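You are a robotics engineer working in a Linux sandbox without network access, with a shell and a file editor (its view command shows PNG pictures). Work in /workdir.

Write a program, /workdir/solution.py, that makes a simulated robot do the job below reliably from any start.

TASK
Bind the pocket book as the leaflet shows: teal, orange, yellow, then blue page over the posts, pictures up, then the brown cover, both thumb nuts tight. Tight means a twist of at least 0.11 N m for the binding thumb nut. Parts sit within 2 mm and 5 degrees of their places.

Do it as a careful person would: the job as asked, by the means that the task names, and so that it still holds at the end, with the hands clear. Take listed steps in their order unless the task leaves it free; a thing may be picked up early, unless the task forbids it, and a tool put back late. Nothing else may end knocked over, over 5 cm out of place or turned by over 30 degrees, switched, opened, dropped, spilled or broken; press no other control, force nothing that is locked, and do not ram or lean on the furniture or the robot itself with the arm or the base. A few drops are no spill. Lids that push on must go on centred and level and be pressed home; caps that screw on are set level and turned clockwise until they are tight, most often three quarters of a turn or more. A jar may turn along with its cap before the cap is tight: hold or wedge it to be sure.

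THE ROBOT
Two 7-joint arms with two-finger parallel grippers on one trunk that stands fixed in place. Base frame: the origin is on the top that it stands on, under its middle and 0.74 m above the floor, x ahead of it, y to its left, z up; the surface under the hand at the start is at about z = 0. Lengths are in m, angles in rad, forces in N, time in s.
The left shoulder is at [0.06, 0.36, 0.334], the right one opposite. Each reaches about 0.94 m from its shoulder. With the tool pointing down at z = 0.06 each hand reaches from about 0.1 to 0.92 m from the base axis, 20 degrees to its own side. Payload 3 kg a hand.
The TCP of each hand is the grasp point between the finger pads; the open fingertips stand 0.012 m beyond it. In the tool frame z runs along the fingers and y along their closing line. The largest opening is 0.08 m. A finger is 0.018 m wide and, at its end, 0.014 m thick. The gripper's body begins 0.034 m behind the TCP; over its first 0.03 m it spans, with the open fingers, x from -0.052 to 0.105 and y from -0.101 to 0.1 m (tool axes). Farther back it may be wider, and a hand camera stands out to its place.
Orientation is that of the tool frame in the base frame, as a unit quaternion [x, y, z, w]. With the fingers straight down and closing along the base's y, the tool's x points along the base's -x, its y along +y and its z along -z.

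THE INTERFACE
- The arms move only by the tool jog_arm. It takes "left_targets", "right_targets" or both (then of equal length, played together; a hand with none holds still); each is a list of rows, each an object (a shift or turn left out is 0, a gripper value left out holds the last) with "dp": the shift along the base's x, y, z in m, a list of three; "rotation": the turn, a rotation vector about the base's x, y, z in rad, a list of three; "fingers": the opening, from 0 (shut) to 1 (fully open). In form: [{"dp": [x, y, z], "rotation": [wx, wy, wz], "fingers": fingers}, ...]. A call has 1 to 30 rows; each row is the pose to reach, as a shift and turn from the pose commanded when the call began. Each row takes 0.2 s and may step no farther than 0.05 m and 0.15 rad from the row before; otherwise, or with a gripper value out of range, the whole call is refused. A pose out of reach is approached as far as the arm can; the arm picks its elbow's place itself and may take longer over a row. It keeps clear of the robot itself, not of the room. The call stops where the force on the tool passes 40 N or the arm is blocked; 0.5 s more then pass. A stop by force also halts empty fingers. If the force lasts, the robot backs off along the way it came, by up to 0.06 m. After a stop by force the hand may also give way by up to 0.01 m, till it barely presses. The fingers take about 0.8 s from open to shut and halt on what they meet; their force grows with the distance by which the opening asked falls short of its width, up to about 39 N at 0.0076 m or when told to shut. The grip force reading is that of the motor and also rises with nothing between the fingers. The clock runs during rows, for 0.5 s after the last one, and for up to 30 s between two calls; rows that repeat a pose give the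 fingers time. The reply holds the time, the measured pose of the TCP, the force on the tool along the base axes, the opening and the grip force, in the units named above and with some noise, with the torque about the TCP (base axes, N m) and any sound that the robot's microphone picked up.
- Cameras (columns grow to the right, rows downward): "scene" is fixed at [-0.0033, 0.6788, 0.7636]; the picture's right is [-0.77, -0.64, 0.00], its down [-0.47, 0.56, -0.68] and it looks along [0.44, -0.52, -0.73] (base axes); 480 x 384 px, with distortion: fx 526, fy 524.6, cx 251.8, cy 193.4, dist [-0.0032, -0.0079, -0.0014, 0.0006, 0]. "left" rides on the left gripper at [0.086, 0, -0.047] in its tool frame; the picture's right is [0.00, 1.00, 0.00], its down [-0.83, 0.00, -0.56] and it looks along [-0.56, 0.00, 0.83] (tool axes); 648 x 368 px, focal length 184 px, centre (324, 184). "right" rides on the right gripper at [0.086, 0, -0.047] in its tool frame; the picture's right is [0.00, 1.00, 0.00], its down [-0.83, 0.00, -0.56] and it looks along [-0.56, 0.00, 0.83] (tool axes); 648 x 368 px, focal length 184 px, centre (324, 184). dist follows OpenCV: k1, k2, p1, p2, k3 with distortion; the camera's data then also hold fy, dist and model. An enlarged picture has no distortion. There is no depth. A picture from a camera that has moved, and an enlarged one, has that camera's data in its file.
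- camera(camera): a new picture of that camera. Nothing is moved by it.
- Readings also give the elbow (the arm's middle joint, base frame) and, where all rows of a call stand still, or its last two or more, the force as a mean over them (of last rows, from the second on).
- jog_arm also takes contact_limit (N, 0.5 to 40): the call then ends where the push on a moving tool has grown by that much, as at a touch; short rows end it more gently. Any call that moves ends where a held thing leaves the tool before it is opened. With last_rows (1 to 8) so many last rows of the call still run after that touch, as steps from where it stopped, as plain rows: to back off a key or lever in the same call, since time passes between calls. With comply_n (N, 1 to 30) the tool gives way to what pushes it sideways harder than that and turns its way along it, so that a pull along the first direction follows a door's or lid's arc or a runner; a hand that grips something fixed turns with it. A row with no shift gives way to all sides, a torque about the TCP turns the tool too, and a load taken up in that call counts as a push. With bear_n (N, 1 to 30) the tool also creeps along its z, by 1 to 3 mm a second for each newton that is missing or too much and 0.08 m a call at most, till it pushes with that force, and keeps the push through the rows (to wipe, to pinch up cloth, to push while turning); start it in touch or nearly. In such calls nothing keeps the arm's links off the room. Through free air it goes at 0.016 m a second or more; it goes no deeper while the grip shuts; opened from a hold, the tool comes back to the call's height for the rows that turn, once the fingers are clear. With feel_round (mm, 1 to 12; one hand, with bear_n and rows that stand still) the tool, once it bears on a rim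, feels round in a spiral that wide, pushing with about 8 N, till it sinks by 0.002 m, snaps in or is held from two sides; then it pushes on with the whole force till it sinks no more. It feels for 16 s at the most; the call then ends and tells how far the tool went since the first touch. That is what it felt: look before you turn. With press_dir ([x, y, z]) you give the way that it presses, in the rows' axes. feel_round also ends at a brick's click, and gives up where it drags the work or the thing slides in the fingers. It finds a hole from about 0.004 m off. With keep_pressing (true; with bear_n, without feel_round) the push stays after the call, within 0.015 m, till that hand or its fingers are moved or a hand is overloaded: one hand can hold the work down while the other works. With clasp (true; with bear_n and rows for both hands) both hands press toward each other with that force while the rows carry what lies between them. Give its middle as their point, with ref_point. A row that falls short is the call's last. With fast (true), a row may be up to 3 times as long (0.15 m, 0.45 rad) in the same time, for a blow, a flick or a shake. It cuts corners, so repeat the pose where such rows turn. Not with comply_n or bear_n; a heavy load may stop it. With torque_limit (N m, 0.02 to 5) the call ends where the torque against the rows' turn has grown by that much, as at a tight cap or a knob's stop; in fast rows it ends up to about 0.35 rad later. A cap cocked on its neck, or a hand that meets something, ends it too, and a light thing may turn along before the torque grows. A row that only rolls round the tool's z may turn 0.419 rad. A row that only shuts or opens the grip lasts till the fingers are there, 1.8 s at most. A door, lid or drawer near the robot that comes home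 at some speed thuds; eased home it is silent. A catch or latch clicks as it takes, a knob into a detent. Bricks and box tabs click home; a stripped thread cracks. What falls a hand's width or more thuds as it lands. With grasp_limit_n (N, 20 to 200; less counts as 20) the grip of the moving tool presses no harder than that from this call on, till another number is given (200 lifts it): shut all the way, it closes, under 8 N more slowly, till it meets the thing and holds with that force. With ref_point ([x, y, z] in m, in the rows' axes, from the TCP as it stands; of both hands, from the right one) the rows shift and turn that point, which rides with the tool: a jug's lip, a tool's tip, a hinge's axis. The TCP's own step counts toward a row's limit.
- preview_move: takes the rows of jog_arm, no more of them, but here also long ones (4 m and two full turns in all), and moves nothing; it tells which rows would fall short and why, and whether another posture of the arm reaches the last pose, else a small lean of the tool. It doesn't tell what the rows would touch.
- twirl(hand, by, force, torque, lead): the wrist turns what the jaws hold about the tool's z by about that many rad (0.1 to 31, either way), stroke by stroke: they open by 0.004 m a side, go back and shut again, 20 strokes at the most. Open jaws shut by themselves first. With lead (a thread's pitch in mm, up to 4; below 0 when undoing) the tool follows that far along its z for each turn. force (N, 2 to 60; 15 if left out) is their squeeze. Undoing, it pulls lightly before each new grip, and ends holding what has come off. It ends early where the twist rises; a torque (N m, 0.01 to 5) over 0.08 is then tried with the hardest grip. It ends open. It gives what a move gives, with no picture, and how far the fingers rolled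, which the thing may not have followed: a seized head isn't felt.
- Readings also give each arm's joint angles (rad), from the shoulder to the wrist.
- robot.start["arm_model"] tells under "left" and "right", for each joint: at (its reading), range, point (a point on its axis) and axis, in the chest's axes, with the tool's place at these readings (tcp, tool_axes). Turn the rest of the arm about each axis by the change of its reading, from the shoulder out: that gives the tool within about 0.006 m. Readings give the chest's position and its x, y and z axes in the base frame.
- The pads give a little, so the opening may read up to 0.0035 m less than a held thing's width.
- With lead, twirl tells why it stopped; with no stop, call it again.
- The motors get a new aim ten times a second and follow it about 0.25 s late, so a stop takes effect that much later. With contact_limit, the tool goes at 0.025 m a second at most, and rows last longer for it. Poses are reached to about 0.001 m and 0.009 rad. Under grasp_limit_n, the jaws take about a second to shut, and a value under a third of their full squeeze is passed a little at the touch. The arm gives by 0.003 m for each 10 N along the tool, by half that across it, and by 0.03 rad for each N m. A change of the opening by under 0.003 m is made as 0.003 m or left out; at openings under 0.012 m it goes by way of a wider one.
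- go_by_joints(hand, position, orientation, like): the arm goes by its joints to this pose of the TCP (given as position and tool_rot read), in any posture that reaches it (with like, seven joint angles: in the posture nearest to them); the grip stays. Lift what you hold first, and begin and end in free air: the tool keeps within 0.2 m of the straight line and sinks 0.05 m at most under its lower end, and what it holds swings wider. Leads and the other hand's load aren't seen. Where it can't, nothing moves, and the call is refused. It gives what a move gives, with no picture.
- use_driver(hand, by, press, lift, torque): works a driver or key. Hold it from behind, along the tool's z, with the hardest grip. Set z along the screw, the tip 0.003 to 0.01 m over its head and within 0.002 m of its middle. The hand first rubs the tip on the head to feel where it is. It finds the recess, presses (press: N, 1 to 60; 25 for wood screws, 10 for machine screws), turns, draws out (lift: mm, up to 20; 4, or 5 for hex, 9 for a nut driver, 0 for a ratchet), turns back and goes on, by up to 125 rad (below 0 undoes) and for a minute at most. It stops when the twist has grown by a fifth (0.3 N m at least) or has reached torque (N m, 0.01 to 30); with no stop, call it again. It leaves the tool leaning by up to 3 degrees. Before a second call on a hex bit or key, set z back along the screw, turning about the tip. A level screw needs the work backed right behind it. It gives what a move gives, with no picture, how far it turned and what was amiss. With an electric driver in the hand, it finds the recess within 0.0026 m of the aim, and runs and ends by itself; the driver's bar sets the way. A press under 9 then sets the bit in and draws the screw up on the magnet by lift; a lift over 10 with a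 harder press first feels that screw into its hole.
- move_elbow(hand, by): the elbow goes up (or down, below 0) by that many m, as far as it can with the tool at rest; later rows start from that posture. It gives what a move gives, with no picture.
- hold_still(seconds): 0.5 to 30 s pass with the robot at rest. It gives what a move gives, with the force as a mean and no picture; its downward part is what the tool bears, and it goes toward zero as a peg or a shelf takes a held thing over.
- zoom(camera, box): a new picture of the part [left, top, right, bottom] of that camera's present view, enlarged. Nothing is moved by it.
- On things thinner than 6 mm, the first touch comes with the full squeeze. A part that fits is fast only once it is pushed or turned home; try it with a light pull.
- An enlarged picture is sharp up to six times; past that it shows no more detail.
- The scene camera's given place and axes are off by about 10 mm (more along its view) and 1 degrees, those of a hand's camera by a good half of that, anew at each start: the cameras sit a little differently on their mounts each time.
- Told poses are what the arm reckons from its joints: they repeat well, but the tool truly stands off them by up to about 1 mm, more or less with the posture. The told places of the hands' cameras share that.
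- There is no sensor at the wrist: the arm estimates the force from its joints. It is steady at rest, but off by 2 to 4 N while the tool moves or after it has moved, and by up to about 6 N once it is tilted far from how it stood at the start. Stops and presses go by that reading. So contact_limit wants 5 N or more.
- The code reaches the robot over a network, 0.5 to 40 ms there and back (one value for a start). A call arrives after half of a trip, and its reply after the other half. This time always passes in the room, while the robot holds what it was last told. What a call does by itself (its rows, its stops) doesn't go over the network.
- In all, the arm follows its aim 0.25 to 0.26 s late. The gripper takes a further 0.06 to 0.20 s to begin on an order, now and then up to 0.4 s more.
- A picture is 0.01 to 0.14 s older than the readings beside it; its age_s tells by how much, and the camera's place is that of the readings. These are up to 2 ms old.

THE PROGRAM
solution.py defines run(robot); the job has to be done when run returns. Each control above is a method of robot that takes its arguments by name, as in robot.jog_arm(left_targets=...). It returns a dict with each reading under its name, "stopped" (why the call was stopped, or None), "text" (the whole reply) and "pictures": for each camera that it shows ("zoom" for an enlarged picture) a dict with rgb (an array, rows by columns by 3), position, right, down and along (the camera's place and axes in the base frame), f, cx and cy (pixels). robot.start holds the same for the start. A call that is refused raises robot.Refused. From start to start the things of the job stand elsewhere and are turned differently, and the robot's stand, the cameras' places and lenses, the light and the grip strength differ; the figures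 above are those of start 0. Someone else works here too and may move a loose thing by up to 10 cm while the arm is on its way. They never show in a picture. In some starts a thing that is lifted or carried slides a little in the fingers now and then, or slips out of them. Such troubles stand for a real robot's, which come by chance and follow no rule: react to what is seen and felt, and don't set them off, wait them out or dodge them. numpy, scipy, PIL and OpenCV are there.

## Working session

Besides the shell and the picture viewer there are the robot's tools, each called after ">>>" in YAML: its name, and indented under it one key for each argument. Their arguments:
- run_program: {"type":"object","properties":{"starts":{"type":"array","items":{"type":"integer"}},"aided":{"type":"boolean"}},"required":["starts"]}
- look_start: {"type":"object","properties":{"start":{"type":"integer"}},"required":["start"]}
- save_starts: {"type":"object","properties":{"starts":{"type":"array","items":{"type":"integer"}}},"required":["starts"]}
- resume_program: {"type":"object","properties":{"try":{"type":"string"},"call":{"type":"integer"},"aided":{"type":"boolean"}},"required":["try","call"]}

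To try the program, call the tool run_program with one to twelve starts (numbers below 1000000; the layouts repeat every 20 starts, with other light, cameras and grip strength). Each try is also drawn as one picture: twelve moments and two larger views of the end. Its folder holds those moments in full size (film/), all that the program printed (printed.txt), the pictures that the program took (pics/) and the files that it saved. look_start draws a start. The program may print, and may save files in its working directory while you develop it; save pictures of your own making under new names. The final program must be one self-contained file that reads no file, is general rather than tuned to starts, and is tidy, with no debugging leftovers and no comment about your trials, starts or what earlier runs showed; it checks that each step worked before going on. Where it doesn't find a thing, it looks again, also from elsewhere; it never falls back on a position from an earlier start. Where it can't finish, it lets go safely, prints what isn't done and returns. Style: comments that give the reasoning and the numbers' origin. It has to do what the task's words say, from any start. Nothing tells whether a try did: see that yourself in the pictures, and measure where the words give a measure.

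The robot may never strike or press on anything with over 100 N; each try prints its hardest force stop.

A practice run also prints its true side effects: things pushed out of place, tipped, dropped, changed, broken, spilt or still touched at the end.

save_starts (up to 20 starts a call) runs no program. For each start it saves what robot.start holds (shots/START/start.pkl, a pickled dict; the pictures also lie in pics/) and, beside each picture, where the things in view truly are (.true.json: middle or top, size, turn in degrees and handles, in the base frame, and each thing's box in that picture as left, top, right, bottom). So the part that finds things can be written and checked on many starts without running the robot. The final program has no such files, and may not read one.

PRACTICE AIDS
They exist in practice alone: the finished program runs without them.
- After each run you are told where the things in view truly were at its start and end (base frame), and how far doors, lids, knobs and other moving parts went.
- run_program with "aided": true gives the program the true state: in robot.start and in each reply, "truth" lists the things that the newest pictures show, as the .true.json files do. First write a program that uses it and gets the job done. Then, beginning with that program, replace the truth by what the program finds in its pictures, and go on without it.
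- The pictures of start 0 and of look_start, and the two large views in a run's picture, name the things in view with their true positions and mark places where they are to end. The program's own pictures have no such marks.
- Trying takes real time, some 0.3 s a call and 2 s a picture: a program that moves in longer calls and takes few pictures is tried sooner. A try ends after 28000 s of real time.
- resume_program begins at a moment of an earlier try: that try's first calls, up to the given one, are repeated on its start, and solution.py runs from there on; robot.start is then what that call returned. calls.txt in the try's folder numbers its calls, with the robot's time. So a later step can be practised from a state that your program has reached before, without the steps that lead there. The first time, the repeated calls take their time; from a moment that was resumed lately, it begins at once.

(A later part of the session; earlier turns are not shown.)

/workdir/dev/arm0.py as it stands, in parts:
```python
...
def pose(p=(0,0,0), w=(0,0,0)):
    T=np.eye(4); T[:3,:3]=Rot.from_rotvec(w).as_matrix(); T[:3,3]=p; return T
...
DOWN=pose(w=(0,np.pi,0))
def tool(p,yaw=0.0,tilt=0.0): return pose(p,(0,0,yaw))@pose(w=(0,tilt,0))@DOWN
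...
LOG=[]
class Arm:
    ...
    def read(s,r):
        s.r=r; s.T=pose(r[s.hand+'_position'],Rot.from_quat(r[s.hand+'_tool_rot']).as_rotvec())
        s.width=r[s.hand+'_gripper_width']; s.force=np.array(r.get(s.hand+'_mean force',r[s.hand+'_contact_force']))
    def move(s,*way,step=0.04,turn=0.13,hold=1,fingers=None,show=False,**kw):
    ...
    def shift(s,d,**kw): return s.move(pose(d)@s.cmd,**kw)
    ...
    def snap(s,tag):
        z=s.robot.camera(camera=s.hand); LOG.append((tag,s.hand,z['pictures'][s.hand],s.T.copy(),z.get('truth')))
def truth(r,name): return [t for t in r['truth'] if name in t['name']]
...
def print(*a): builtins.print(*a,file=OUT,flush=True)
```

View /tmp/s.png

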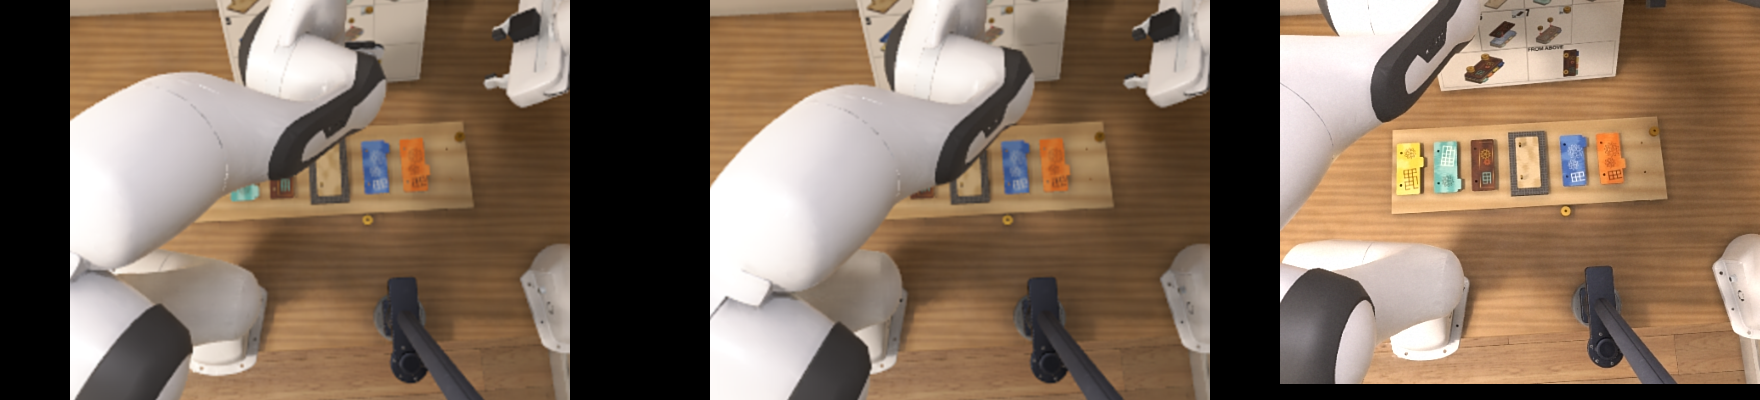

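```bash
cd /workdir
python - <<'EOF'
import pickle,numpy as np
np.set_printoptions(precision=3,suppress=True,linewidth=200)
d=pickle.load(open('shots/0/start.pkl','rb'))
for h in ('left','right'):
    m=d['arm_model'][h]
    print(h,{k:np.array(v).round(3).tolist() for k,v in m.items()})
EOF
```

```text
Traceback (most recent call last):
  File "<stdin>", line 6, in <module>
numpy._core._exceptions._UFuncOutputCastingError: Cannot cast ufunc 'multiply' output from dtype('float64') to dtype('bool') with casting rule 'same_kind'
```

```bash
cd /workdir; python - <<'EOF'
import pickle,numpy as np
d=pickle.load(open('shots/0/start.pkl','rb'))
for h in ('left','right'):
    m=d['arm_model'][h]
    print(h,m)
EOF
```

```text
left {'at': [0.05376, -0.09006, 0.0384, 2.22215, 0.00419, 1.00985, 0.08971], 'range': [[-2.86234, 2.86234], [-1.72788, 1.72788], [-2.86234, 2.86234], [0.10472, 3.03687], [-2.86234, 2.86234], [-0.57596, 3.12414], [-3.64774, 2.07694]], 'point': [[0.06, 0.36, 0.0], [0.06, 0.36, 0.0], [0.0316, 0.3615, 0.3148], [0.1134, 0.3539, 0.3222], [0.4809, 0.3205, 0.1876], [0.4809, 0.3205, 0.1876], [0.5685, 0.3126, 0.0806]], 'axis': [[0.0, 0.0, -1.0], [0.0538, 0.9986, 0.0], [0.0899, -0.0048, -0.9959], [0.092, 0.9958, 0.0035], [-0.8432, 0.076, 0.5323], [0.0897, 0.996, -0.0001], [0.0003, 0.0001, 1.0]], 'slides': [False, False, False, False, False, False, False], 'tcp': [0.5685, 0.3126, -0.0194], 'tool_axes': [[-1.0, 0.0002, 0.0003], [0.0002, 1.0, -0.0001], [-0.0003, -0.0001, -1.0]]}
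right {'at': [0.23963, -0.02723, 0.07837, 2.0663, 0.00279, 1.10252, 0.3166], 'range': [[-2.86234, 2.86234], [-1.72788, 1.72788], [-2.86234, 2.86234], [0.10472, 3.03687], [-2.86234, 2.86234], [-0.57596, 3.12414], [-3.64774, 2.07694]], 'point': [[0.06, -0.36, 0.0], [0.06, -0.36, 0.0], [0.0517, -0.362, 0.3159], [0.13, -0.3362, 0.3182], [0.4909, -0.2177, 0.2184], [0.4909, -0.2177, 0.2184], [0.5745, -0.1902, 0.1114]], 'axis': [[0.0, 0.0, 1.0], [-0.2373, 0.9714, 0.0], [-0.0264, -0.0064, 0.9996], [-0.3126, 0.9499, -0.0021], [0.8479, 0.2781, -0.4515], [-0.3114, 0.9503, 0.0004], [-0.0002, 0.0003, -1.0]], 'slides': [False, False, False, False, False, False, False], 'tcp': [0.5745, -0.1902, 0.0114], 'tool_axes': [[-1.0, -0.0001, 0.0002], [-0.0001, 1.0, 0.0003], [-0.0002, 0.0003, -1.0]]}
```

```bash
cd /workdir; cat > dev/coll.py <<'EOF'
import numpy as np, pickle
from scipy.spatial.transform import Rotation as Rot
from scipy.spatial.distance import cdist
def Rz(a): c,s=np.cos(a),np.sin(a); return np.array([[c,-s,0],[s,c,0],[0,0,1.]])
def Ry(a): c,s=np.cos(a),np.sin(a); return np.array([[c,0,s],[0,1,0],[-s,0,c]])
def Rx(a): c,s=np.cos(a),np.sin(a); return np.array([[1,0,0],[0,c,-s],[0,s,c]])
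def tool(yaw,tilt,side=0): return Rz(yaw)@Ry(tilt)@Rx(side)@Ry(np.pi)
def rod(a,t):
    K=np.array([[0,-a[2],a[1]],[a[2],0,-a[0]],[-a[1],a[0],0]]); return np.eye(3)+np.sin(t)*K+(1-np.cos(t))*K@K
d=pickle.load(open('/workdir/shots/0/start.pkl','rb'))
class Kin:
    def __init__(s,h):
        m=d['arm_model'][h]; chest=np.array(d['chest position']); s.h=h
        s.at=np.array(m['at']); s.rng=np.array(m['range']); s.pt=np.array(m['point'])+chest; s.ax=np.array(m['axis']); s.ax/=np.linalg.norm(s.ax,axis=1)[:,None]
        s.tcp=np.array(m['tcp'])+chest; s.R0=np.array(m['tool_axes']).T
    def fk(s,q):
        R=np.eye(3); t=np.zeros(3); A=[];P=[]
        for i in range(7):
            a=R@s.ax[i]; p=R@s.pt[i]+t; A.append(a);P.append(p)
            Ri=rod(a,q[i]-s.at[i]); R=Ri@R; t=Ri@(t-p)+p
        return R@s.tcp+t, R@s.R0, np.array(A), np.array(P)
    def ik(s,p,R,q=None,it=25):
        if q is None:
            q=np.array([0,0,0,2.4,0,0.8,0.]); sg=1 if s.h=='right' else -1
            az=np.arctan2(p[1]-s.pt[0,1],p[0]-s.pt[0,0]); q[0]=sg*az
            yaw=np.arctan2(-R[0,1],R[1,1]); q7=sg*(az-yaw); q[6]=(q7+0.785+np.pi)%(2*np.pi)-np.pi-0.785
        q=q.copy()
        for k in range(it):
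            pp,RR,A,P=s.fk(q); E=R@RR.T
            e=np.r_[p-pp,0.5*np.array([E[2,1]-E[1,2],E[0,2]-E[2,0],E[1,0]-E[0,1]]),-q[2]*0.3]
            if np.abs(e).max()<2e-4: break
            J=np.r_[np.cross(A,pp-P).T,A.T,0.3*np.eye(7)[2:3]]
            dq=J.T@np.linalg.solve(J@J.T+1e-4*np.eye(7),e); q+=dq*min(1,0.5/np.abs(dq).max())
        return q,np.abs(e[:6]).max()
H=[]
for y in np.linspace(-0.084,0.084,9):
    H+=[(0,y,-0.053,0.021),(0.009,y,-0.078,0.022),(-0.009,y,-0.078,0.022)]
H+=[(-0.037,0,-0.06,0.019),(-0.037,0,-0.077,0.019),(0.09,0,-0.052,0.02),(0.065,0,-0.07,0.01),(0.045,0,-0.083,0.01)]
H+=[(0,0,z,0.047) for z in (-0.125,-0.15,-0.18,-0.21)]+[(0,0,-0.235,0.052)]
H+=[(-0.045,0.045,-0.125,0.027),(-0.045,-0.045,-0.125,0.027),(0,0.07,-0.11,0.02),(0,-0.07,-0.11,0.02)]
H+=[(0,y,z,0.012) for y in(-0.022,0.022) for z in (-0.03,-0.012)]
H=np.array(H)
def spheres(k,q):
    p,R,A,P=k.fk(q)
    S=[np.c_[p+H[:,:3]@R.T,H[:,3]]]
    w=P[5]; j7=p-0.207*R[:,2]; e=P[3]; a6=A[5]; f=A[4]*np.sign(A[4]@(w-e))
    L=[(w,0.056),((w+j7)/2,0.056),(w+0.075*a6,0.056),(w-0.075*a6,0.056),(w-0.09*f+0.075*a6,0.045),(w-0.09*f-0.075*a6,0.045)]
    L+=[(w-t*f,0.065) for t in (0.17,0.24,0.31,0.38)]+[(e,0.1),(P[0],0.11),((P[0]+e)/2,0.08)]+[(P[0]-[0,0,z],0.085) for z in (0.12,0.2,0.28)]
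    S.append(np.array([np.r_[c,r] for c,r in L]))
    return np.vstack(S)
def gap(a,b): return (cdist(a[:,:3],b[:,:3])-a[:,3:]-b[:,3]).min()
def room(S,xb):
    M=S[:-3]; n=len(H)
    table=(M[:n-4,2]-M[:n-4,3]).min()-0.012
    mast=(np.hypot(M[:,0]-0.03,M[:,1])-0.04-M[:,3]).min()
    a=np.array([xb+0.19,0]); b=np.array([xb+0.30,0.265]); X=M[:,[0,2]]; t=np.clip((X-a)@(b-a)/((b-a)@(b-a)),0,1)
    leaf=(np.linalg.norm(X-a-t[:,None]*(b-a),axis=1)-M[:,3]).min()
    own=gap(S[:n+6],S[-5:])
    return table,mast,leaf,own
K={h:Kin(h) for h in('left','right')}
def limit(k,q): return np.minimum(q-k.rng[:,0],k.rng[:,1]-q).min()
EOF
cat > dev/search.py <<'EOF'
import sys; sys.path.insert(0,'/workdir/dev')
from coll import *
np.set_printoptions(precision=3,suppress=True,linewidth=200)
LAY=[(0.27,0.025),(0.27,0.225),(0.32,0.025),(0.32,0.225)]
def score(x,sx,turner,lay=LAY,cut=-1,verbose=False,half=0.25):
    holder='left' if turner=='right' else 'right'
    ty,tt,hy,ht,hs,cy=x; best=1
    for xb,yb in lay:
        RH=tool(hy,ht,hs); ph=np.array([xb-sx*0.052,yb+cy,0.0405])-0.012*RH[:,2]+[0,0,0.009*abs(RH[2,0])+0.014*abs(RH[2,1])]
        qh,eh=K[holder].ik(ph,RH); Sh=spheres(K[holder],qh); rh=room(Sh,xb)
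        v=[min(rh),limit(K[holder],qh)*0.25,0.2-eh*50]
        q=None
        for a in (-half,half):
            q,e=K[turner].ik(np.array([xb+sx*0.038,yb+0.016,0.056]),tool(ty+a,tt),q); St=spheres(K[turner],q)
            v+=[gap(St,Sh),min(room(St,xb)),limit(K[turner],q)*0.25,0.2-e*50]
        if verbose: print(xb,yb,np.array(v),'room',np.array(rh),qh,q)
        best=min(best,min(v))
        if best<cut: break
    return best
if __name__=='__main__':
    sx=int(sys.argv[1]); turner=sys.argv[2]; rng=np.random.default_rng(0)
    lo=np.array([-np.pi,-0.5,-np.pi,-0.6,-0.6,-0.02]); hi=np.array([np.pi,0.7,np.pi,1.1,0.6,-0.01])
    pop=[]
    import time; t0=time.time()
    while time.time()-t0<60:
        x=rng.uniform(lo,hi); s=score(x,sx,turner,cut=-0.02); pop.append((s,x))
    pop.sort(key=lambda t:-t[0]); print(len(pop))
    for s,x in pop[:6]:
        for k in range(220):
            y=np.clip(x+rng.normal(size=6)*(hi-lo)*rng.choice([0.06,0.02,0.007]),lo,hi); t=score(y,sx,turner,cut=s)
            if t>s: s,x=t,y
        print(sx,turner,'%.3f'%s,x,flush=True)
EOF
export OMP_NUM_THREADS=1; (python dev/search.py -1 right; python dev/search.py 1 right) > /tmp/a.txt & (python dev/search.py 1 left;python dev/search.py -1 left) > /tmp/b.txt; wait; cat /tmp/a.txt /tmp/b.txt
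```

```text
9256
-1 right 0.014 [-2.531  0.367  0.642  0.914 -0.057 -0.017]
-1 right 0.015 [ 0.756 -0.244  1.621  0.946  0.6   -0.012]
-1 right 0.013 [-2.448  0.284  0.395  0.925 -0.297 -0.012]
-1 right 0.011 [ 0.522 -0.132  1.219  0.753  0.442 -0.019]
-1 right 0.010 [ 0.262 -0.126  0.377  1.1   -0.547 -0.011]
-1 right 0.015 [ 0.652 -0.283  1.222  0.92   0.336 -0.012]
9871
1 right -0.020 [ 0.676  0.593  2.91   0.471 -0.446 -0.011]
1 right -0.020 [-0.38   0.492 -0.607 -0.204  0.531 -0.016]
1 right -0.020 [ 2.912 -0.463  2.65   0.239  0.086 -0.011]
1 right -0.020 [-0.237  0.68  -2.78  -0.147  0.016 -0.013]
1 right -0.020 [-1.729  0.407  1.994  0.701 -0.531 -0.015]
1 right -0.020 [-0.146  0.617 -1.943  0.489  0.437 -0.014]
9152
1 left 0.002 [-1.714 -0.486  1.626 -0.321 -0.199 -0.017]
1 left 0.009 [ 0.322  0.699 -2.135  0.102  0.033 -0.02 ]
1 left 0.003 [-0.31   0.683 -2.721  0.175 -0.238 -0.017]
1 left 0.010 [-2.635 -0.401 -2.231  0.66   0.167 -0.017]
1 left 0.011 [ 0.822  0.689  2.774  0.319 -0.428 -0.012]
1 left 0.001 [ 0.208  0.7   -3.142  0.081 -0.068 -0.013]
8851
-1 left -0.008 [ 1.999  0.283 -0.742  0.961 -0.05  -0.013]
-1 left -0.008 [ 2.986 -0.367 -0.06   0.956  0.6   -0.012]
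-1 left -0.001 [-1.573  0.563 -1.412  1.1   -0.49  -0.013]
-1 left -0.005 [ 2.46  -0.373 -0.451  1.056  0.3   -0.019]
-1 left 0.003 [-1.341  0.49  -1.515  1.073 -0.545 -0.015]
-1 left -0.003 [-2.977 -0.443 -1.312  0.75  -0.56  -0.018]
```

```bash
cd /workdir; python - <<'EOF'
import json,pickle,numpy as np
np.set_printoptions(precision=3,suppress=True,linewidth=200)
for s in range(20):
    t=json.load(open(f'shots/{s}/pics/000_scene.true.json'))
    t=t if isinstance(t,list) else t.get('things',t)
    b=[x for x in t if 'back cover' in x['name']]; l=[x for x in t if 'leaflet' in x['name']]
    if s==0: print(l)
    print(s,[x['centre'] for x in b],[(x['centre'],x['yaw'],x.get('size')) for x in l])
def ray(c,u,v):
    d=np.array(c['along'])+np.array(c['right'])*(u-c['cx'])/c['f']+np.array(c['down'])*(v-c['cy'])/c['f']; return np.array(c['position']),d
def hit(c,u,v,ax,val):
    o,d=ray(c,u,v); return o+d*(val-o[ax])/d[ax]
c=json.load(open('shots/9/pics/000_scene.json'))
for u,v in [(322,310),(298,310),(346,310),(327,345),(320,268)]: print('mast',hit(c,u,v,2,0),hit(c,u,v,2,0.1))
c=pickle.load(open('runs/016_start9/log.pkl','rb'))[0][2]
f=hit(c,647-433,367-344,2,0); print('foot near',f,'back',hit(c,647-520,367-297,2,0),'foot far',hit(c,647-327,367-224,2,0),'top near',hit(c,647-529,367-139,2,0.265),hit(c,647-529,367-139,1,f[1]))
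EOF
```

```text
[{'name': 'binding leaflet', 'centre': [0.608, 0.069, 0.133], 'size': [0.42, 0.193, 0.265], 'yaw': -89.0, 'tilt': 0, 'foot_top_z': [0.0, 0.265], 'box': [105, -8, 313, 219]}]
0 [[0.32, 0.125, 0.033]] [([0.608, 0.069, 0.133], -89.0, [0.42, 0.193, 0.265])]
1 [[0.32, 0.175, 0.033]] [([0.604, 0.131, 0.133], -86.0, [0.42, 0.193, 0.265])]
2 [[0.322, 0.127, 0.033]] [([0.604, 0.084, 0.133], -93.0, [0.42, 0.193, 0.265])]
3 [[0.32, 0.125, 0.033]] [([0.623, 0.085, 0.133], -87.0, [0.42, 0.193, 0.265])]
4 [[0.27, 0.075, 0.033]] [([0.564, 0.062, 0.133], -89.0, [0.42, 0.193, 0.265])]
5 [[0.32, 0.111, 0.033]] [([0.604, 0.088, 0.133], -91.0, [0.42, 0.193, 0.265])]
6 [[0.27, 0.025, 0.033]] [([0.566, 0.059, 0.133], -92.0, [0.42, 0.193, 0.265])]
7 [[0.32, 0.225, 0.033]] [([0.623, 0.356, 0.133], -90.0, [0.42, 0.193, 0.265])]
8 [[0.27, 0.175, 0.033]] [([0.555, 0.204, 0.133], -94.0, [0.42, 0.193, 0.265])]
9 [[0.32, 0.125, 0.033]] [([0.618, 0.116, 0.133], -88.0, [0.42, 0.193, 0.265])]
10 [[0.32, 0.125, 0.033]] [([0.61, 0.067, 0.133], -90.0, [0.42, 0.193, 0.265])]
11 [[0.32, 0.125, 0.033]] [([0.611, 0.116, 0.133], -92.0, [0.42, 0.193, 0.265])]
12 [[0.27, 0.075, 0.033]] [([0.577, 0.027, 0.133], -91.0, [0.42, 0.193, 0.265])]
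13 [[0.32, 0.125, 0.033]] [([0.615, 0.048, 0.133], -87.0, [0.42, 0.193, 0.265])]
14 [[0.32, 0.175, 0.033]] [([0.625, 0.278, 0.133], -90.0, [0.42, 0.193, 0.265])]
15 [[0.32, 0.075, 0.033]] [([0.605, 0.019, 0.133], -94.0, [0.42, 0.193, 0.265])]
16 [[0.32, 0.025, 0.033]] [([0.622, 0.029, 0.133], -91.0, [0.42, 0.193, 0.265])]
17 [[0.272, 0.172, 0.033]] [([0.577, 0.167, 0.133], -91.0, [0.42, 0.193, 0.265])]
18 [[0.32, 0.175, 0.033]] [([0.614, 0.166, 0.133], -88.0, [0.42, 0.193, 0.265])]
19 [[0.32, 0.125, 0.033]] [([0.613, 0.17, 0.133], -88.0, [0.42, 0.193, 0.265])]
mast [ 0.012 -0.016 -0.   ] [ 0.014 -0.     0.1  ]
mast [ 0.013  0.036 -0.   ] [0.015 0.046 0.1  ]
mast [ 0.01  -0.067 -0.   ] [ 0.013 -0.046  0.1  ]
mast [-0.06  -0.021  0.   ] [-0.05  -0.005  0.1  ]
mast [ 0.1   -0.017  0.   ] [ 0.094 -0.002  0.1  ]
foot near [ 0.544 -0.089  0.   ] back [ 0.733 -0.087  0.   ] foot far [0.531 0.337 0.   ] top near [ 0.691 -0.088  0.265] [ 0.689 -0.089  0.265]
```

```bash
cd /workdir
python - <<'EOF'
import re
s=open('dev/coll.py').read()
s=s.replace("(-0.037,0,-0.06,0.019),(-0.037,0,-0.077,0.019)","(-0.035,0,-0.062,0.019),(-0.035,0,-0.075,0.019)")
s=s.replace("np.hypot(M[:,0]-0.03,M[:,1])-0.04","np.hypot(M[:,0],M[:,1])-0.025").replace("xb+0.19,0]","xb+0.187,0]").replace("xb+0.30,0.265","xb+0.345,0.265")
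open('dev/coll.py','w').write(s)
s=open('dev/search.py').read()
s=s.replace("half=0.25","half=0.2")
s=s.replace("v=[min(rh),","W=np.array([1.5,0.6,0.8,0.8]); v=[min(rh*W),").replace("min(room(St,xb))","min(room(St,xb)*W)").replace("*0.25","*0.2")
s=s.replace("hi=np.array([np.pi,0.7,","hi=np.array([np.pi,0.9,").replace("range(220)","range(400)")
open('dev/search.py','w').write(s)
EOF
export OMP_NUM_THREADS=1; (python dev/search.py -1 right) > /tmp/a.txt & (python dev/search.py 1 left) > /tmp/b.txt; wait; cat /tmp/a.txt /tmp/b.txt
```

```text
9263
-1 right 0.021 [-0.004 -0.152  0.394  1.072 -0.565 -0.017]
-1 right 0.020 [ 0.173 -0.128  1.062  0.691  0.435 -0.02 ]
-1 right 0.023 [ 0.115 -0.145  1.021  0.757  0.318 -0.017]
-1 right 0.016 [-0.159 -0.148 -0.085  0.813 -0.304 -0.018]
-1 right 0.022 [ 0.105 -0.157  0.435  1.093 -0.559 -0.01 ]
-1 right 0.014 [ 2.647  0.131 -0.704  0.681 -0.508 -0.011]
9198
1 left 0.032 [ 0.83   0.822 -1.818  0.576  0.395 -0.018]
1 left 0.029 [ 0.148  0.764  1.332 -0.389 -0.359 -0.015]
1 left 0.022 [ 1.109  0.9   -2.858  0.764 -0.227 -0.017]
1 left 0.025 [-0.564  0.9    3.142  0.593 -0.375 -0.012]
1 left 0.030 [ 0.577  0.854  2.619  0.249 -0.48  -0.01 ]
1 left 0.023 [ 0.941  0.85   3.01   0.624 -0.496 -0.011]
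```

```bash
cd /workdir; cat > dev/search2.py <<'EOF'
import sys; sys.path.insert(0,'/workdir/dev')
from coll import *
np.set_printoptions(precision=3,suppress=True,linewidth=200)
LAY=[(0.27,0.025),(0.27,0.225),(0.32,0.025),(0.32,0.225)]
W=np.array([1.5,0.6,0.8,0.8])
def score(x,cut=-1,verbose=False,half=0.2):
    best=1
    for xb,yb in LAY:
        S={}; v=[]
        for h,sx,yaw,tilt in (('left',1,x[0],x[1]),('right',-1,x[2],x[3])):
            q=None
            for a in (0,-half,half):
                q,e=K[h].ik(np.array([xb+sx*0.038,yb+0.016,0.056]),tool(yaw+a,tilt),q); S[h,a]=spheres(K[h],q)
                v.append(min(min(room(S[h,a],xb)*W),limit(K[h],q)*0.2,0.2-e*50))
            if verbose: print(h,q,np.array(room(S[h,a],xb)))
        v+=[gap(S['left',0],S['right',a]) for a in(-half,half)]+[gap(S['right',0],S['left',a]) for a in(-half,half)]
        if verbose: print(xb,yb,np.array(v))
        best=min(best,min(v))
        if best<cut: break
    return best
if __name__=='__main__':
    rng=np.random.default_rng(int(sys.argv[1]))
    lo=np.array([-np.pi,-0.55,-np.pi,-0.55]); hi=np.array([np.pi,float(sys.argv[2]),np.pi,float(sys.argv[2])])
    pop=[]
    import time; t0=time.time()
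    while time.time()-t0<40:
        x=rng.uniform(lo,hi); pop.append((score(x,cut=-0.02),x))
    pop.sort(key=lambda t:-t[0]); print(len(pop))
    for s,x in pop[:5]:
        for k in range(200):
            y=np.clip(x+rng.normal(size=4)*(hi-lo)*rng.choice([0.06,0.02,0.007]),lo,hi); t=score(y,cut=s)
            if t>s: s,x=t,y
        print('%.3f'%s,x,flush=True)
EOF
export OMP_NUM_THREADS=1; python dev/search2.py 0 0.8 > /tmp/a.txt & python dev/search2.py 1 1.0 > /tmp/b.txt; wait; cat /tmp/a.txt /tmp/b.txt
```

```text
3819
0.005 [ 1.039  0.673 -2.639  0.652]
0.006 [ 0.724  0.636 -2.537  0.588]
-0.000 [ 1.065  0.799  0.375 -0.285]
-0.010 [-2.368 -0.354  1.252 -0.525]
0.004 [ 1.206  0.768 -2.478  0.8  ]
3772
0.005 [-2.634 -0.51  -2.652  0.662]
0.009 [0.017 0.936 2.398 0.187]
0.004 [-2.292 -0.55  -2.476  0.831]
0.004 [ 1.314  0.816 -2.473  0.855]
0.014 [ 0.64   0.991  0.001 -0.187]
```

```bash
cd /workdir; export OMP_NUM_THREADS=1; cat > /tmp/t.py <<'EOF'
import sys; sys.path.insert(0,'/workdir/dev')
from search import *
np.set_printoptions(precision=3,suppress=True,linewidth=250)
print('v: holder room,limit,err | gap,room,limit,err x2')
for x,sx,t in [([0.115,-0.145,1.021,0.757,0.318,-0.017],-1,'right'),([0.83,0.822,-1.818,0.576,0.395,-0.018],1,'left'),([0.148,0.764,1.332,-0.389,-0.359,-0.015],1,'left')]:
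    print(x, 'holder axis',-tool(*x[2:5])[:,2],'cam dir',tool(*x[2:5])[:,0]); score(x,sx,t,verbose=True)
EOF
python /tmp/t.py
```

```text
v: holder room,limit,err | gap,room,limit,err x2
[0.115, -0.145, 1.021, 0.757, 0.318, -0.017] holder axis [0.607 0.393 0.69 ] cam dir [-0.38  -0.62   0.687]
0.27 0.025 [0.023 0.139 0.2   0.024 0.04  0.062 0.2   0.023 0.047 0.086 0.194] room [0.043 0.194 0.029 0.146] [ 0.679  0.429 -0.     2.342  0.981  0.974  0.749] [ 1.094  0.297  0.     2.605 -0.644  0.17   1.411]
0.27 0.225 [0.023 0.087 0.2   0.024 0.027 0.092 0.2   0.023 0.029 0.173 0.192] room [0.043 0.23  0.029 0.118] [0.241 0.285 0.    2.602 0.678 0.997 0.54 ] [ 1.299  0.628  0.     1.966 -0.263  0.481  1.214]
0.32 0.025 [0.023 0.166 0.198 0.024 0.06  0.09  0.2   0.023 0.063 0.097 0.192] room [0.043 0.212 0.029 0.171] [0.607 0.5   0.    2.209 0.892 1.034 0.788] [ 1.006  0.33   0.     2.551 -0.558  0.175  1.237]
0.32 0.225 [0.023 0.117 0.2   0.024 0.036 0.109 0.2   0.023 0.038 0.192 0.191] room [0.043 0.23  0.029 0.144] [0.203 0.365 0.    2.45  0.62  1.061 0.581] [ 1.225  0.659  0.     1.91  -0.242  0.495  1.119]
[0.83, 0.822, -1.818, 0.576, 0.395, -0.018] holder axis [-0.496 -0.393  0.774] cam dir [0.205 0.813 0.545]
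0.27 0.025 [0.032 0.073 0.2   0.049 0.039 0.116 0.2   0.049 0.055 0.092 0.194] room [0.04  0.054 0.216 0.102] [ 1.206  0.218 -0.     2.673 -2.375  0.485 -0.81 ] [0.686 0.313 0.    2.578 1.481 0.815 0.344]
0.27 0.225 [0.034 0.18  0.2   0.048 0.039 0.071 0.199 0.048 0.044 0.05  0.2  ] room [0.04  0.057 0.216 0.171] [ 1.306  0.534  0.     2.135 -1.834  0.4   -1.302] [0.112 0.201 0.    2.788 1.025 0.894 0.179]
0.32 0.025 [0.056 0.069 0.2   0.049 0.039 0.141 0.2   0.049 0.055 0.114 0.193] room [0.04  0.094 0.216 0.12 ] [ 1.073  0.255 -0.     2.604 -2.515  0.438 -0.796] [0.602 0.374 0.    2.465 1.356 0.846 0.409]
0.32 0.225 [0.045 0.185 0.2   0.049 0.039 0.101 0.2   0.05  0.055 0.078 0.2  ] room [0.04  0.074 0.216 0.18 ] [ 1.207  0.563  0.     2.083 -1.899  0.349 -1.326] [0.085 0.273 0.    2.649 0.957 0.935 0.246]
[0.148, 0.764, 1.332, -0.389, -0.359, -0.015] holder axis [-0.425 -0.262  0.866] cam dir [-0.219 -0.899 -0.379]
0.27 0.025 [0.029 0.032 0.199 0.039 0.042 0.155 0.2   0.029 0.041 0.13  0.2  ] room [0.038 0.048 0.212 0.099] [ 1.137  0.238  0.     2.617 -2.084  0.322  1.919] [0.69  0.398 0.    2.388 0.798 0.983 0.369]
0.27 0.225 [0.036 0.151 0.192 0.039 0.042 0.089 0.2   0.029 0.041 0.076 0.2  ] room [0.038 0.059 0.212 0.171] [ 1.287  0.543  0.     2.125 -1.379  0.348  1.323] [0.242 0.251 0.    2.655 0.487 0.967 0.159]
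0.32 0.025 [0.057 0.036 0.2   0.039 0.042 0.183 0.193 0.029 0.041 0.157 0.2  ] room [0.038 0.095 0.212 0.115] [ 1.009  0.279  0.     2.545 -2.185  0.273  1.897] [0.615 0.468 0.    2.254 0.715 1.049 0.396]
0.32 0.225 [0.046 0.165 0.2   0.039 0.042 0.12  0.196 0.029 0.041 0.107 0.2  ] room [0.038 0.077 0.212 0.178] [ 1.193  0.571  0.     2.082 -1.396  0.308  1.252] [0.204 0.331 0.    2.502 0.435 1.037 0.186]
```

```bash
cd /workdir; export OMP_NUM_THREADS=1; python - <<'EOF'
s=open('dev/coll.py').read()
s=s.replace("            q=np.array([0,0,0,2.4,0,0.8,0.]);","            q=np.array([0,0.3,0,2.4,0,0.8,0.]);")
s=s.replace("        q=q.copy()\n","            rad=np.array([np.cos(az),np.sin(az),0]); q[5]=0.35-R[:,2]@rad\n        q=q.copy()\n")
s=s.replace("def limit(k,q): return np.minimum(q-k.rng[:,0],k.rng[:,1]-q).min()","def limit(k,q): return min(np.minimum(q-k.rng[:,0],k.rng[:,1]-q).min(),(1.3-abs(q[4]))*0.4)")
open('dev/coll.py','w').write(s)
EOF
(python dev/search.py -1 right) > /tmp/a.txt & (python dev/search.py 1 left) > /tmp/b.txt; wait; cat /tmp/a.txt /tmp/b.txt
```

```text
9848
-1 right 0.019 [ 0.264 -0.116  1.102  0.648  0.499 -0.019]
-1 right 0.021 [ 0.174 -0.129  1.045  0.705  0.4   -0.017]
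-1 right 0.017 [-0.104 -0.166 -0.216  0.786 -0.314 -0.018]
-1 right 0.014 [ 2.585  0.101 -0.63   0.745 -0.406 -0.01 ]
-1 right 0.023 [ 0.104 -0.15   1.039  0.742  0.34  -0.014]
-1 right 0.014 [ 2.3    0.085  0.109  0.856 -0.179 -0.01 ]
10427
1 left 0.017 [-2.762 -0.441  2.654 -0.066 -0.397 -0.012]
1 left 0.028 [-2.733 -0.486 -0.066 -0.092  0.253 -0.017]
1 left 0.024 [ 0.289  0.858  0.94  -0.371  0.053 -0.012]
1 left 0.024 [ 0.246  0.86  -2.165  0.076  0.063 -0.02 ]
1 left 0.028 [ 0.31   0.827  0.804 -0.347  0.102 -0.016]
1 left 0.023 [ 0.319  0.87  -2.166  0.141 -0.003 -0.01 ]
```

```bash
cd /workdir; export OMP_NUM_THREADS=1; cat > /tmp/t.py <<'EOF'
import sys; sys.path.insert(0,'/workdir/dev')
from search import *
np.set_printoptions(precision=3,suppress=True,linewidth=250)
def sc(x,cut=-1,verbose=False):
    a=score([x[2],x[3],x[0],x[1],0,-0.017],-1,'right',cut=cut,verbose=verbose)
    if a<cut: return a
    return min(a,score([x[0],x[1],x[2],x[3],0,-0.017],1,'left',cut=cut,verbose=verbose))
rng=np.random.default_rng(0)
for x in {'a':[[-2.7,-0.48,0.8,-0.35],[-2.7,-0.48,0.3,-0.2]],'b':[[0.3,0.85,0.8,-0.35],[0.6,0.85,0.2,-0.2]]}[sys.argv[1]]:
    x=np.array(x); s=sc(x); print('start',s)
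    for k in range(300):
        y=x+rng.normal(size=4)*np.array([1,.3,1,.3])*rng.choice([0.3,0.1,0.03]); y[1]=min(y[1],0.9); t=sc(y,cut=s)
        if t>s: s,x=t,y
    print('%.3f'%s,x)
sc(x,verbose=True)
EOF
python /tmp/t.py a > /tmp/a.txt & python /tmp/t.py b > /tmp/b.txt; wait; cut -c1-230 /tmp/a.txt /tmp/b.txt
```

```text
start -0.06564814362323483
-0.000 [-2.939 -0.752  1.102 -0.351]
start -0.07101621362561164
0.012 [-2.746 -0.672  0.439 -0.014]
0.27 0.025 [0.012 0.04  0.198 0.02  0.029 0.088 0.195 0.015 0.028 0.088 0.2  ] room [0.008 0.182 0.029 0.155] [ 0.739  0.417  0.     2.331  0.804  0.9   -2.682] [ 1.163  0.291  0.     2.598 -0.03   0.24   0.553]
0.27 0.225 [0.012 0.059 0.2   0.013 0.029 0.102 0.2   0.013 0.029 0.103 0.2  ] room [0.008 0.23  0.029 0.118] [ 0.326  0.246 -0.     2.634  0.561  0.882 -2.918] [ 1.293  0.641  0.     1.921 -0.016  0.569  0.667]
0.32 0.025 [0.012 0.046 0.199 0.032 0.055 0.101 0.198 0.015 0.055 0.102 0.2  ] room [0.008 0.199 0.029 0.179] [ 0.663  0.487  0.     2.199  0.72   0.966 -2.657] [ 1.064  0.327  0.     2.528 -0.022  0.274  0.446]
0.32 0.225 [0.012 0.064 0.196 0.02  0.038 0.102 0.2   0.015 0.038 0.103 0.2  ] room [0.008 0.23  0.029 0.145] [ 0.279  0.327 -0.     2.484  0.498  0.949 -2.889] [ 1.218  0.676  0.     1.855 -0.014  0.599  0.59 ]
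0.27 0.025 [0.026 0.066 0.2   0.031 0.013 0.051 0.2   0.034 0.013 0.024 0.2  ] room [0.071 0.043 0.209 0.134] [ 1.159  0.246 -0.     2.707 -0.054  0.178  0.772] [ 0.728  0.327  0.     2.497  0.998  0.801 -2.707]
0.27 0.225 [0.032 0.102 0.2   0.026 0.013 0.07  0.2   0.032 0.013 0.05  0.2  ] room [0.071 0.053 0.209 0.234] [ 1.301  0.574 -0.     2.061 -0.023  0.497  0.881] [ 0.237  0.178  0.     2.757  0.678  0.823 -2.933]
0.32 0.025 [0.049 0.08  0.192 0.031 0.013 0.057 0.2   0.034 0.013 0.033 0.2  ] room [0.071 0.081 0.209 0.146] [ 1.053  0.281 -0.     2.639 -0.039  0.21   0.651] [ 0.643  0.393  0.     2.376  0.892  0.857 -2.668]
0.32 0.225 [0.041 0.102 0.2   0.031 0.013 0.077 0.2   0.034 0.013 0.055 0.2  ] room [0.071 0.068 0.209 0.242] [ 1.221  0.605 -0.     2.001 -0.02   0.525  0.799] [ 0.194  0.258  0.     2.61   0.609  0.882 -2.891]
start -0.06564814362323483
0.014 [ 0.468  0.896  0.102 -0.203]
start 0.005929150175352245
0.014 [ 0.468  0.9    0.055 -0.192]
0.27 0.025 [0.014 0.032 0.2   0.031 0.043 0.025 0.2   0.014 0.055 0.036 0.196] room [0.035 0.203 0.018 0.163] [ 0.647  0.499 -0.     2.257  0.904  1.109  0.388] [ 1.083  0.3    0.     2.587 -0.856  0.188  1.665]
0.27 0.225 [0.014 0.056 0.2   0.015 0.026 0.065 0.191 0.014 0.029 0.074 0.19 ] room [0.035 0.23  0.018 0.135] [0.23  0.362 0.    2.514 0.596 1.112 0.189] [ 1.302  0.627  0.     1.97  -0.37   0.475  1.371]
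0.32 0.025 [0.014 0.038 0.197 0.031 0.063 0.05  0.192 0.014 0.072 0.041 0.194] room [0.035 0.222 0.018 0.187] [0.58  0.572 0.    2.115 0.827 1.174 0.426] [ 0.989  0.334  0.     2.535 -0.788  0.182  1.504]
0.32 0.225 [0.014 0.06  0.2   0.031 0.035 0.077 0.2   0.014 0.038 0.076 0.2  ] room [0.035 0.23  0.018 0.163] [0.196 0.441 0.    2.357 0.548 1.184 0.226] [ 1.227  0.657  0.     1.917 -0.347  0.483  1.273]
0.27 0.025 [0.044 0.026 0.2   0.021 0.022 0.044 0.199 0.025 0.034 0.016 0.2  ] room [0.056 0.073 0.231 0.094] [ 1.081  0.251 -0.     2.668 -0.938  0.204  1.945] [0.624 0.4   0.    2.445 1.095 1.01  0.338]
0.27 0.225 [0.031 0.071 0.198 0.021 0.022 0.07  0.195 0.025 0.034 0.048 0.2  ] room [0.056 0.051 0.231 0.211] [ 1.314  0.566 -0.     2.08  -0.413  0.471  1.625] [0.126 0.292 0.    2.651 0.701 1.046 0.163]
0.32 0.025 [0.074 0.032 0.2   0.021 0.022 0.05  0.2   0.025 0.034 0.024 0.2  ] room [0.056 0.123 0.231 0.105] [ 0.975  0.284 -0.     2.617 -0.897  0.196  1.799] [0.551 0.467 0.    2.315 1.001 1.062 0.387]
0.32 0.225 [0.04  0.072 0.197 0.021 0.022 0.073 0.2   0.025 0.034 0.052 0.2  ] room [0.056 0.066 0.231 0.219] [ 1.234  0.593 -0.     2.033 -0.398  0.473  1.53 ] [0.1   0.367 0.    2.501 0.654 1.109 0.212]
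```

```bash
cd /workdir
cat > dev/e15.py <<'EOF'
def tool3(p,yaw,tilt,side): return pose(p,(0,0,yaw))@pose(w=(0,tilt,0))@pose(w=(side,0,0))@DOWN
def at_corner(T,p,hy=0.0):
    R=T[:3,:3]; c=np.array([-0.009*np.sign(R[2,0]),-hy*np.sign(R[2,1]),0.012]); T=T.copy(); T[:3,3]=np.array(p)-R@c; return T
def run(robot):
    R=Arm(robot,'right'); L=Arm(robot,'left')
    def st(A):
        r=A.r; n=truth(r,'nut')[-1]; b=truth(r,'back')[0]
        return 'p %s F %s w %s g %s rel %d book %d %s'%(A.T[:3,3]*1000,A.force,A.width,r[A.hand+'_grasp_force'],(n['yaw']-b['yaw'])%360,b['yaw'],b['centre'])
    def tq(A,n=3):
        v=[A.r[A.hand+'_torque'][2]]
        for k in range(n-1):
            A.read(robot.hold_still(seconds=0.5)); v.append(A.r[A.hand+'_torque'][2])
        return np.array(v)
    def q(): print('qL',L.r['left_joint angles'],'qR',L.r['right_joint angles'],[l[:200] for l in L.r['text'].split('\n') if not l.startswith(('left','right','chest','clock'))])
    post=np.array([0.3582,0.1408,0.042]); corner=np.array([0.32-0.052,0.125-0.016,0.0405])
    R.shift([0,0,0.05]); p=R.cmd[:3,3].copy()
    R.move(tool(p,2.5),tool(p,0.8),fingers=0)
    H=at_corner(tool3(p,0.8,-0.35,0.1),corner,0.014)
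    R.move(pose((0,0,0.03))@H,show=True)
    def G(a): return at_corner(tool(p,0.31+a,0.83),post)
    L.move(pose((0.02,0.05,0.08))@G(0.2),fingers=0.45,show=True)
    L.move(pose((0,0,0.03))@G(0.2),contact_limit=10,show=True); L.snap('over')
    L.move(G(0.2),contact_limit=8,show=True)
    R.move(pose((0,0,-0.004))@H,contact_limit=6,show=True)
    R.shift([0,0,-0.005],show=True); L.read(R.r); q()
    robot.camera(camera='scene')
    for k in range(10):
        L.move(L.cmd,fingers=0,grasp_limit_n=200); t0=tq(L,2)
        L.move(G(0.1),G(0),G(-0.1),G(-0.2)); t1=tq(L); s=st(L)
        L.move(L.cmd,fingers=0.45); t2=tq(L)
        print(k,'before %.2f'%t0.mean(),t1,t2,'twist %.3f'%(t1.mean()-t2.mean()),s,L.r['right_contact_force'])
        L.move(G(0),G(0.2))
    q(); L.snap('end')
    L.shift([0,0,0.04]); R.shift([0,0,0.03])
    pickle.dump(LOG,open('log.pkl','wb'))
EOF
cat dev/arm0.py dev/e15.py > solution.py
```

```text
(no output)
```

>>> resume_program:
  try: "011_start9"
  call: 84
  aided: true

```text
start 9: the program ran to its end; ended at 275 s after 103 calls; force stops 0; side effects: none; picture: runs/017_start9/film.png
truly, at the start (base frame, m): back cover with posts middle [0.32, 0.125, 0.033], turned -90.0 degrees; teal tabbed page middle [0.32, 0.307, 0.019], turned -90.0 degrees; orange tabbed page middle [0.32, -0.065, 0.019], turned -90.0 degrees; yellow tabbed page middle [0.32, 0.391, 0.019], turned -90.0 degrees; blue tabbed page middle [0.32, 0.019, 0.019], turned -90.0 degrees; brown front cover middle [0.32, 0.227, 0.019], turned -90.0 degrees; binding thumb nut middle [0.204, 0.047, 0.007], turned 68.0 degrees; binding thumb nut middle [0.379, -0.17, 0.016], turned 178.0 degrees; binding leaflet middle [0.618, 0.116, 0.133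], turned -88.0 degrees; binding project board middle [0.32, 0.125, 0.01], turned -90.0 degrees
truly, at the end (base frame, m): back cover with posts middle [0.32, 0.125, 0.033], turned -92.0 degrees; teal tabbed page middle [0.319, 0.121, 0.024], turned -92.0 degrees; orange tabbed page middle [0.319, 0.121, 0.027], turned -92.0 degrees; yellow tabbed page middle [0.319, 0.121, 0.03], turned -92.0 degrees; blue tabbed page middle [0.32, 0.121, 0.033], turned -92.0 degrees; brown front cover middle [0.32, 0.125, 0.037], turned -92.0 degrees; binding thumb nut middle [0.204, 0.047, 0.007], turned 68.0 degrees; binding thumb nut middle [0.358, 0.14, 0.046], turned 174.0 degrees; binding project board middle [0.32, 0.126, 0.01], turned -90.0 degrees; binding leaflet middle [0.618, 0.116, 0.133], turned -88.0 degrees
```

```bash
cd /workdir; cat runs/017_start9/dbg.txt | cut -c1-250
```

```text
right at [262.2 120.9  87. ] err [0.63 0.25 0.88] [ 3.97  2.13 -3.48] F [-0.9 -0.6 -0.9] Tq [0.19, -0.08, -0.08] w 0.0 29.3 None t 155.1
left at [380.  191.7 137.3] err [-0.63 -0.46  0.56] [-0.96 -1.99  3.56] F [-2.  -0.6  2.4] Tq [0.19, -0.24, 0.07] w 0.0363 0.1 None t 157.0
left at [360.3 141.9  86.9] err [-0.33 -0.26  0.16] [-1.54 -2.98  1.32] F [-1.  -2.4  4.3] Tq [0.39, -0.27, -0.15] w 0.0363 0.1 None t 160.7
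left at [360.4 142.2  56.9] err [-0.23  0.04  0.16] [-1.54 -2.98  1.32] F [-1.9 -0.1  3.2] Tq [0.3, -0.38, 0.22] w 0.0363 0.0 None t 162.7
right at [262.7 120.4  54.5] err [ 1.13 -0.25  2.38] [ 1.89  1.12 -1.96] F [-0.5 -1.6  1.1] Tq [0.15, -0.01, -0.04] w 0.0 28.7 stopped in row 2 (right hand): the force on the tool changed by as much as was asked; the commanded pose now lies on the ro
right at [262.7 120.5  54.3] err [0.  0.1 4.8] [-1.03 -2.58 -0.51] F [-0.3 -4.3 12.5] Tq [-0.03, -0.07, -0.05] w 0.0 29.1 None t 165.8
qL [0.159, 0.396, 0.213, 2.428, 0.639, 1.012, 0.351] qR [1.325, 0.49, -0.293, 2.416, -0.857, -0.176, 1.148] []
0 before 0.22 [-0.06 -0.05 -0.07] [-0.04 -0.05 -0.04] twist -0.017 p [360.5 141.4  56.7] F [-2.2   2.73  1.95] w 0.0209 g 37.4 rel 335 book -91 [0.32, 0.126, 0.033] [-0.3, -3.5, 12.2]
1 before -0.30 [-0.37 -0.4  -0.39] [-0.33 -0.34 -0.33] twist -0.053 p [360.7 141.5  56.8] F [-0.42 -1.48  3.92] w 0.0209 g 38.3 rel 312 book -91 [0.32, 0.126, 0.033] [-0.1, -3.2, 12.2]
2 before -0.26 [ 0.   -0.05 -0.05] [-0.15 -0.13 -0.14] twist 0.107 p [361.3 141.   57.4] F [-0.78 -1.65  2.66] w 0.0205 g 37.9 rel 291 book -91 [0.32, 0.125, 0.033] [-0.1, -2.8, 12.1]
3 before -0.06 [0.08 0.09 0.08] [-0.08 -0.09 -0.09] twist 0.170 p [361.3 140.9  57.3] F [ 1.32 -4.27  2.29] w 0.0207 g 37.8 rel 269 book -91 [0.32, 0.125, 0.033] [-0.1, -2.4, 12.1]
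4 before -0.19 [-0.08 -0.07 -0.11] [-0.18 -0.18 -0.17] twist 0.090 p [361.7 140.6  56.9] F [ 0.16 -4.71  1.9 ] w 0.0207 g 37.4 rel 267 book -92 [0.32, 0.125, 0.033] [-0.2, -1.9, 11.9]
5 before -0.05 [0.13 0.12 0.1 ] [-0.22 -0.21 -0.21] twist 0.330 p [361.7 140.6  57.1] F [-0.15 -4.4   2.51] w 0.0207 g 37.9 rel 267 book -92 [0.32, 0.125, 0.033] [-0.2, -1.8, 11.8]
6 before -0.17 [0.09 0.09 0.07] [-0.06 -0.07 -0.06] twist 0.147 p [361.  140.5  56.8] F [ 1.55 -1.59  2.49] w 0.0205 g 37.9 rel 266 book -92 [0.32, 0.125, 0.033] [-0.3, -1.7, 12.0]
7 before -0.16 [-0.01 -0.03 -0.02] [-0.25 -0.25 -0.24] twist 0.227 p [361.4 140.7  57.4] F [-2.12 -5.53  2.23] w 0.0205 g 38.7 rel 266 book -92 [0.32, 0.125, 0.033] [-0.2, -1.5, 11.8]
8 before -0.08 [0.22 0.18 0.14] [ 0.   -0.01 -0.02] twist 0.190 p [361.6 140.6  56.9] F [-0.27 -0.22  2.82] w 0.0205 g 37.8 rel 266 book -92 [0.32, 0.125, 0.033] [-0.1, -1.1, 11.5]
9 before -0.04 [-0.02 -0.04 -0.02] [-0.1  -0.09 -0.1 ] twist 0.070 p [361.5 140.5  57.3] F [ 0.18 -4.72  3.51] w 0.0205 g 37.6 rel 266 book -92 [0.32, 0.126, 0.033] [-0.2, -0.9, 11.4]
qL [0.134, 0.403, 0.236, 2.423, 0.621, 1.011, 0.365] qR [1.328, 0.494, -0.295, 2.414, -0.853, -0.18, 1.147] []
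```

```bash
cd /workdir; cat > dev/e16.py <<'EOF'
def run(robot):
    R=Arm(robot,'right'); L=Arm(robot,'left')
    def st(A):
        r=A.r; n=truth(r,'nut')[-1]; b=truth(r,'back')[0]
        return 'p %s F %s Tq %s w %s rel %d book %d %s'%(A.T[:3,3]*1000,A.force,r[A.hand+'_torque'][2],A.width,(n['yaw']-b['yaw'])%360,b['yaw'],b['centre'])
    L.move(tool([0.38,0.25,0.2],0,0.6),tool([0.36,0.40,0.2],0,0.6))
    p=np.array([0.3583,0.1403,0.057]); Y=np.pi/2
    R.move(tool([0.3,0.13,0.1],Y+0.3),tool(p+[0,0,0.03],Y+0.3),fingers=0.45)
    R.move(tool(p,Y+0.3),contact_limit=8)
    R.move(R.cmd,fingers=0,grasp_limit_n=200); print('grip',st(R))
    for k in range(1,7):
        R.move(tool(p-[0,0,0.0015],Y+0.3-0.1*k)); print('turn',st(R))
        if truth(R.r,'back')[0]['yaw']<-100: break
    a=Y+0.3-0.1*k+np.radians(-90-truth(R.r,'back')[0]['yaw'])
    R.move(tool(p+[0,0,0.0005],a)); print('back',st(R))
    R.move(R.cmd,fingers=0.45); R.move(tool(p,Y)); R.move(R.cmd,fingers=0); print('regrip',st(R))
    for k in range(3):
        R.move(tool(p+[0,0,0.006],Y),hold=3); print('lift',st(R))
    for d in (0,-0.006,0.006,-0.006,0.006,0):
        R.move(tool(p+[d,0,-0.005],Y),hold=3); print('slide',d,st(R))
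    R.move(tool(p,Y)); R.move(R.cmd,fingers=0.45)
EOF
cat dev/arm0.py dev/e16.py > solution.py
```

```text
(no output)
```

>>> resume_program:
  try: "017_start9"
  call: 187
  aided: true

```text
start 9: the program ran to its end; ended at 308 s after 25 calls; force stops 0; side effects: none; picture: runs/018_start9/film.png
truly, at the start (base frame, m): back cover with posts middle [0.32, 0.125, 0.033], turned -90.0 degrees; teal tabbed page middle [0.32, 0.307, 0.019], turned -90.0 degrees; orange tabbed page middle [0.32, -0.065, 0.019], turned -90.0 degrees; yellow tabbed page middle [0.32, 0.391, 0.019], turned -90.0 degrees; blue tabbed page middle [0.32, 0.019, 0.019], turned -90.0 degrees; brown front cover middle [0.32, 0.227, 0.019], turned -90.0 degrees; binding thumb nut middle [0.204, 0.047, 0.007], turned 68.0 degrees; binding thumb nut middle [0.379, -0.17, 0.016], turned 178.0 degrees; binding leaflet middle [0.618, 0.116, 0.133], turned -88.0 degrees; binding project board middle [0.32, 0.125, 0.01], turned -90.0 degrees
truly, at the end (base frame, m): back cover with posts middle [0.321, 0.123, 0.033], turned -89.0 degrees; teal tabbed page middle [0.32, 0.119, 0.024], turned -89.0 degrees; orange tabbed page middle [0.32, 0.119, 0.027], turned -89.0 degrees; yellow tabbed page middle [0.32, 0.119, 0.03], turned -89.0 degrees; blue tabbed page middle [0.321, 0.119, 0.033], turned -89.0 degrees; brown front cover middle [0.321, 0.123, 0.037], turned -89.0 degrees; binding thumb nut middle [0.204, 0.047, 0.007], turned 68.0 degrees; binding thumb nut middle [0.358, 0.14, 0.046], turned 159.0 degrees; binding project board middle [0.32, 0.126, 0.01], turned -90.0 degrees; binding leaflet middle [0.618, 0.116, 0.133], turned -88.0 degrees
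```

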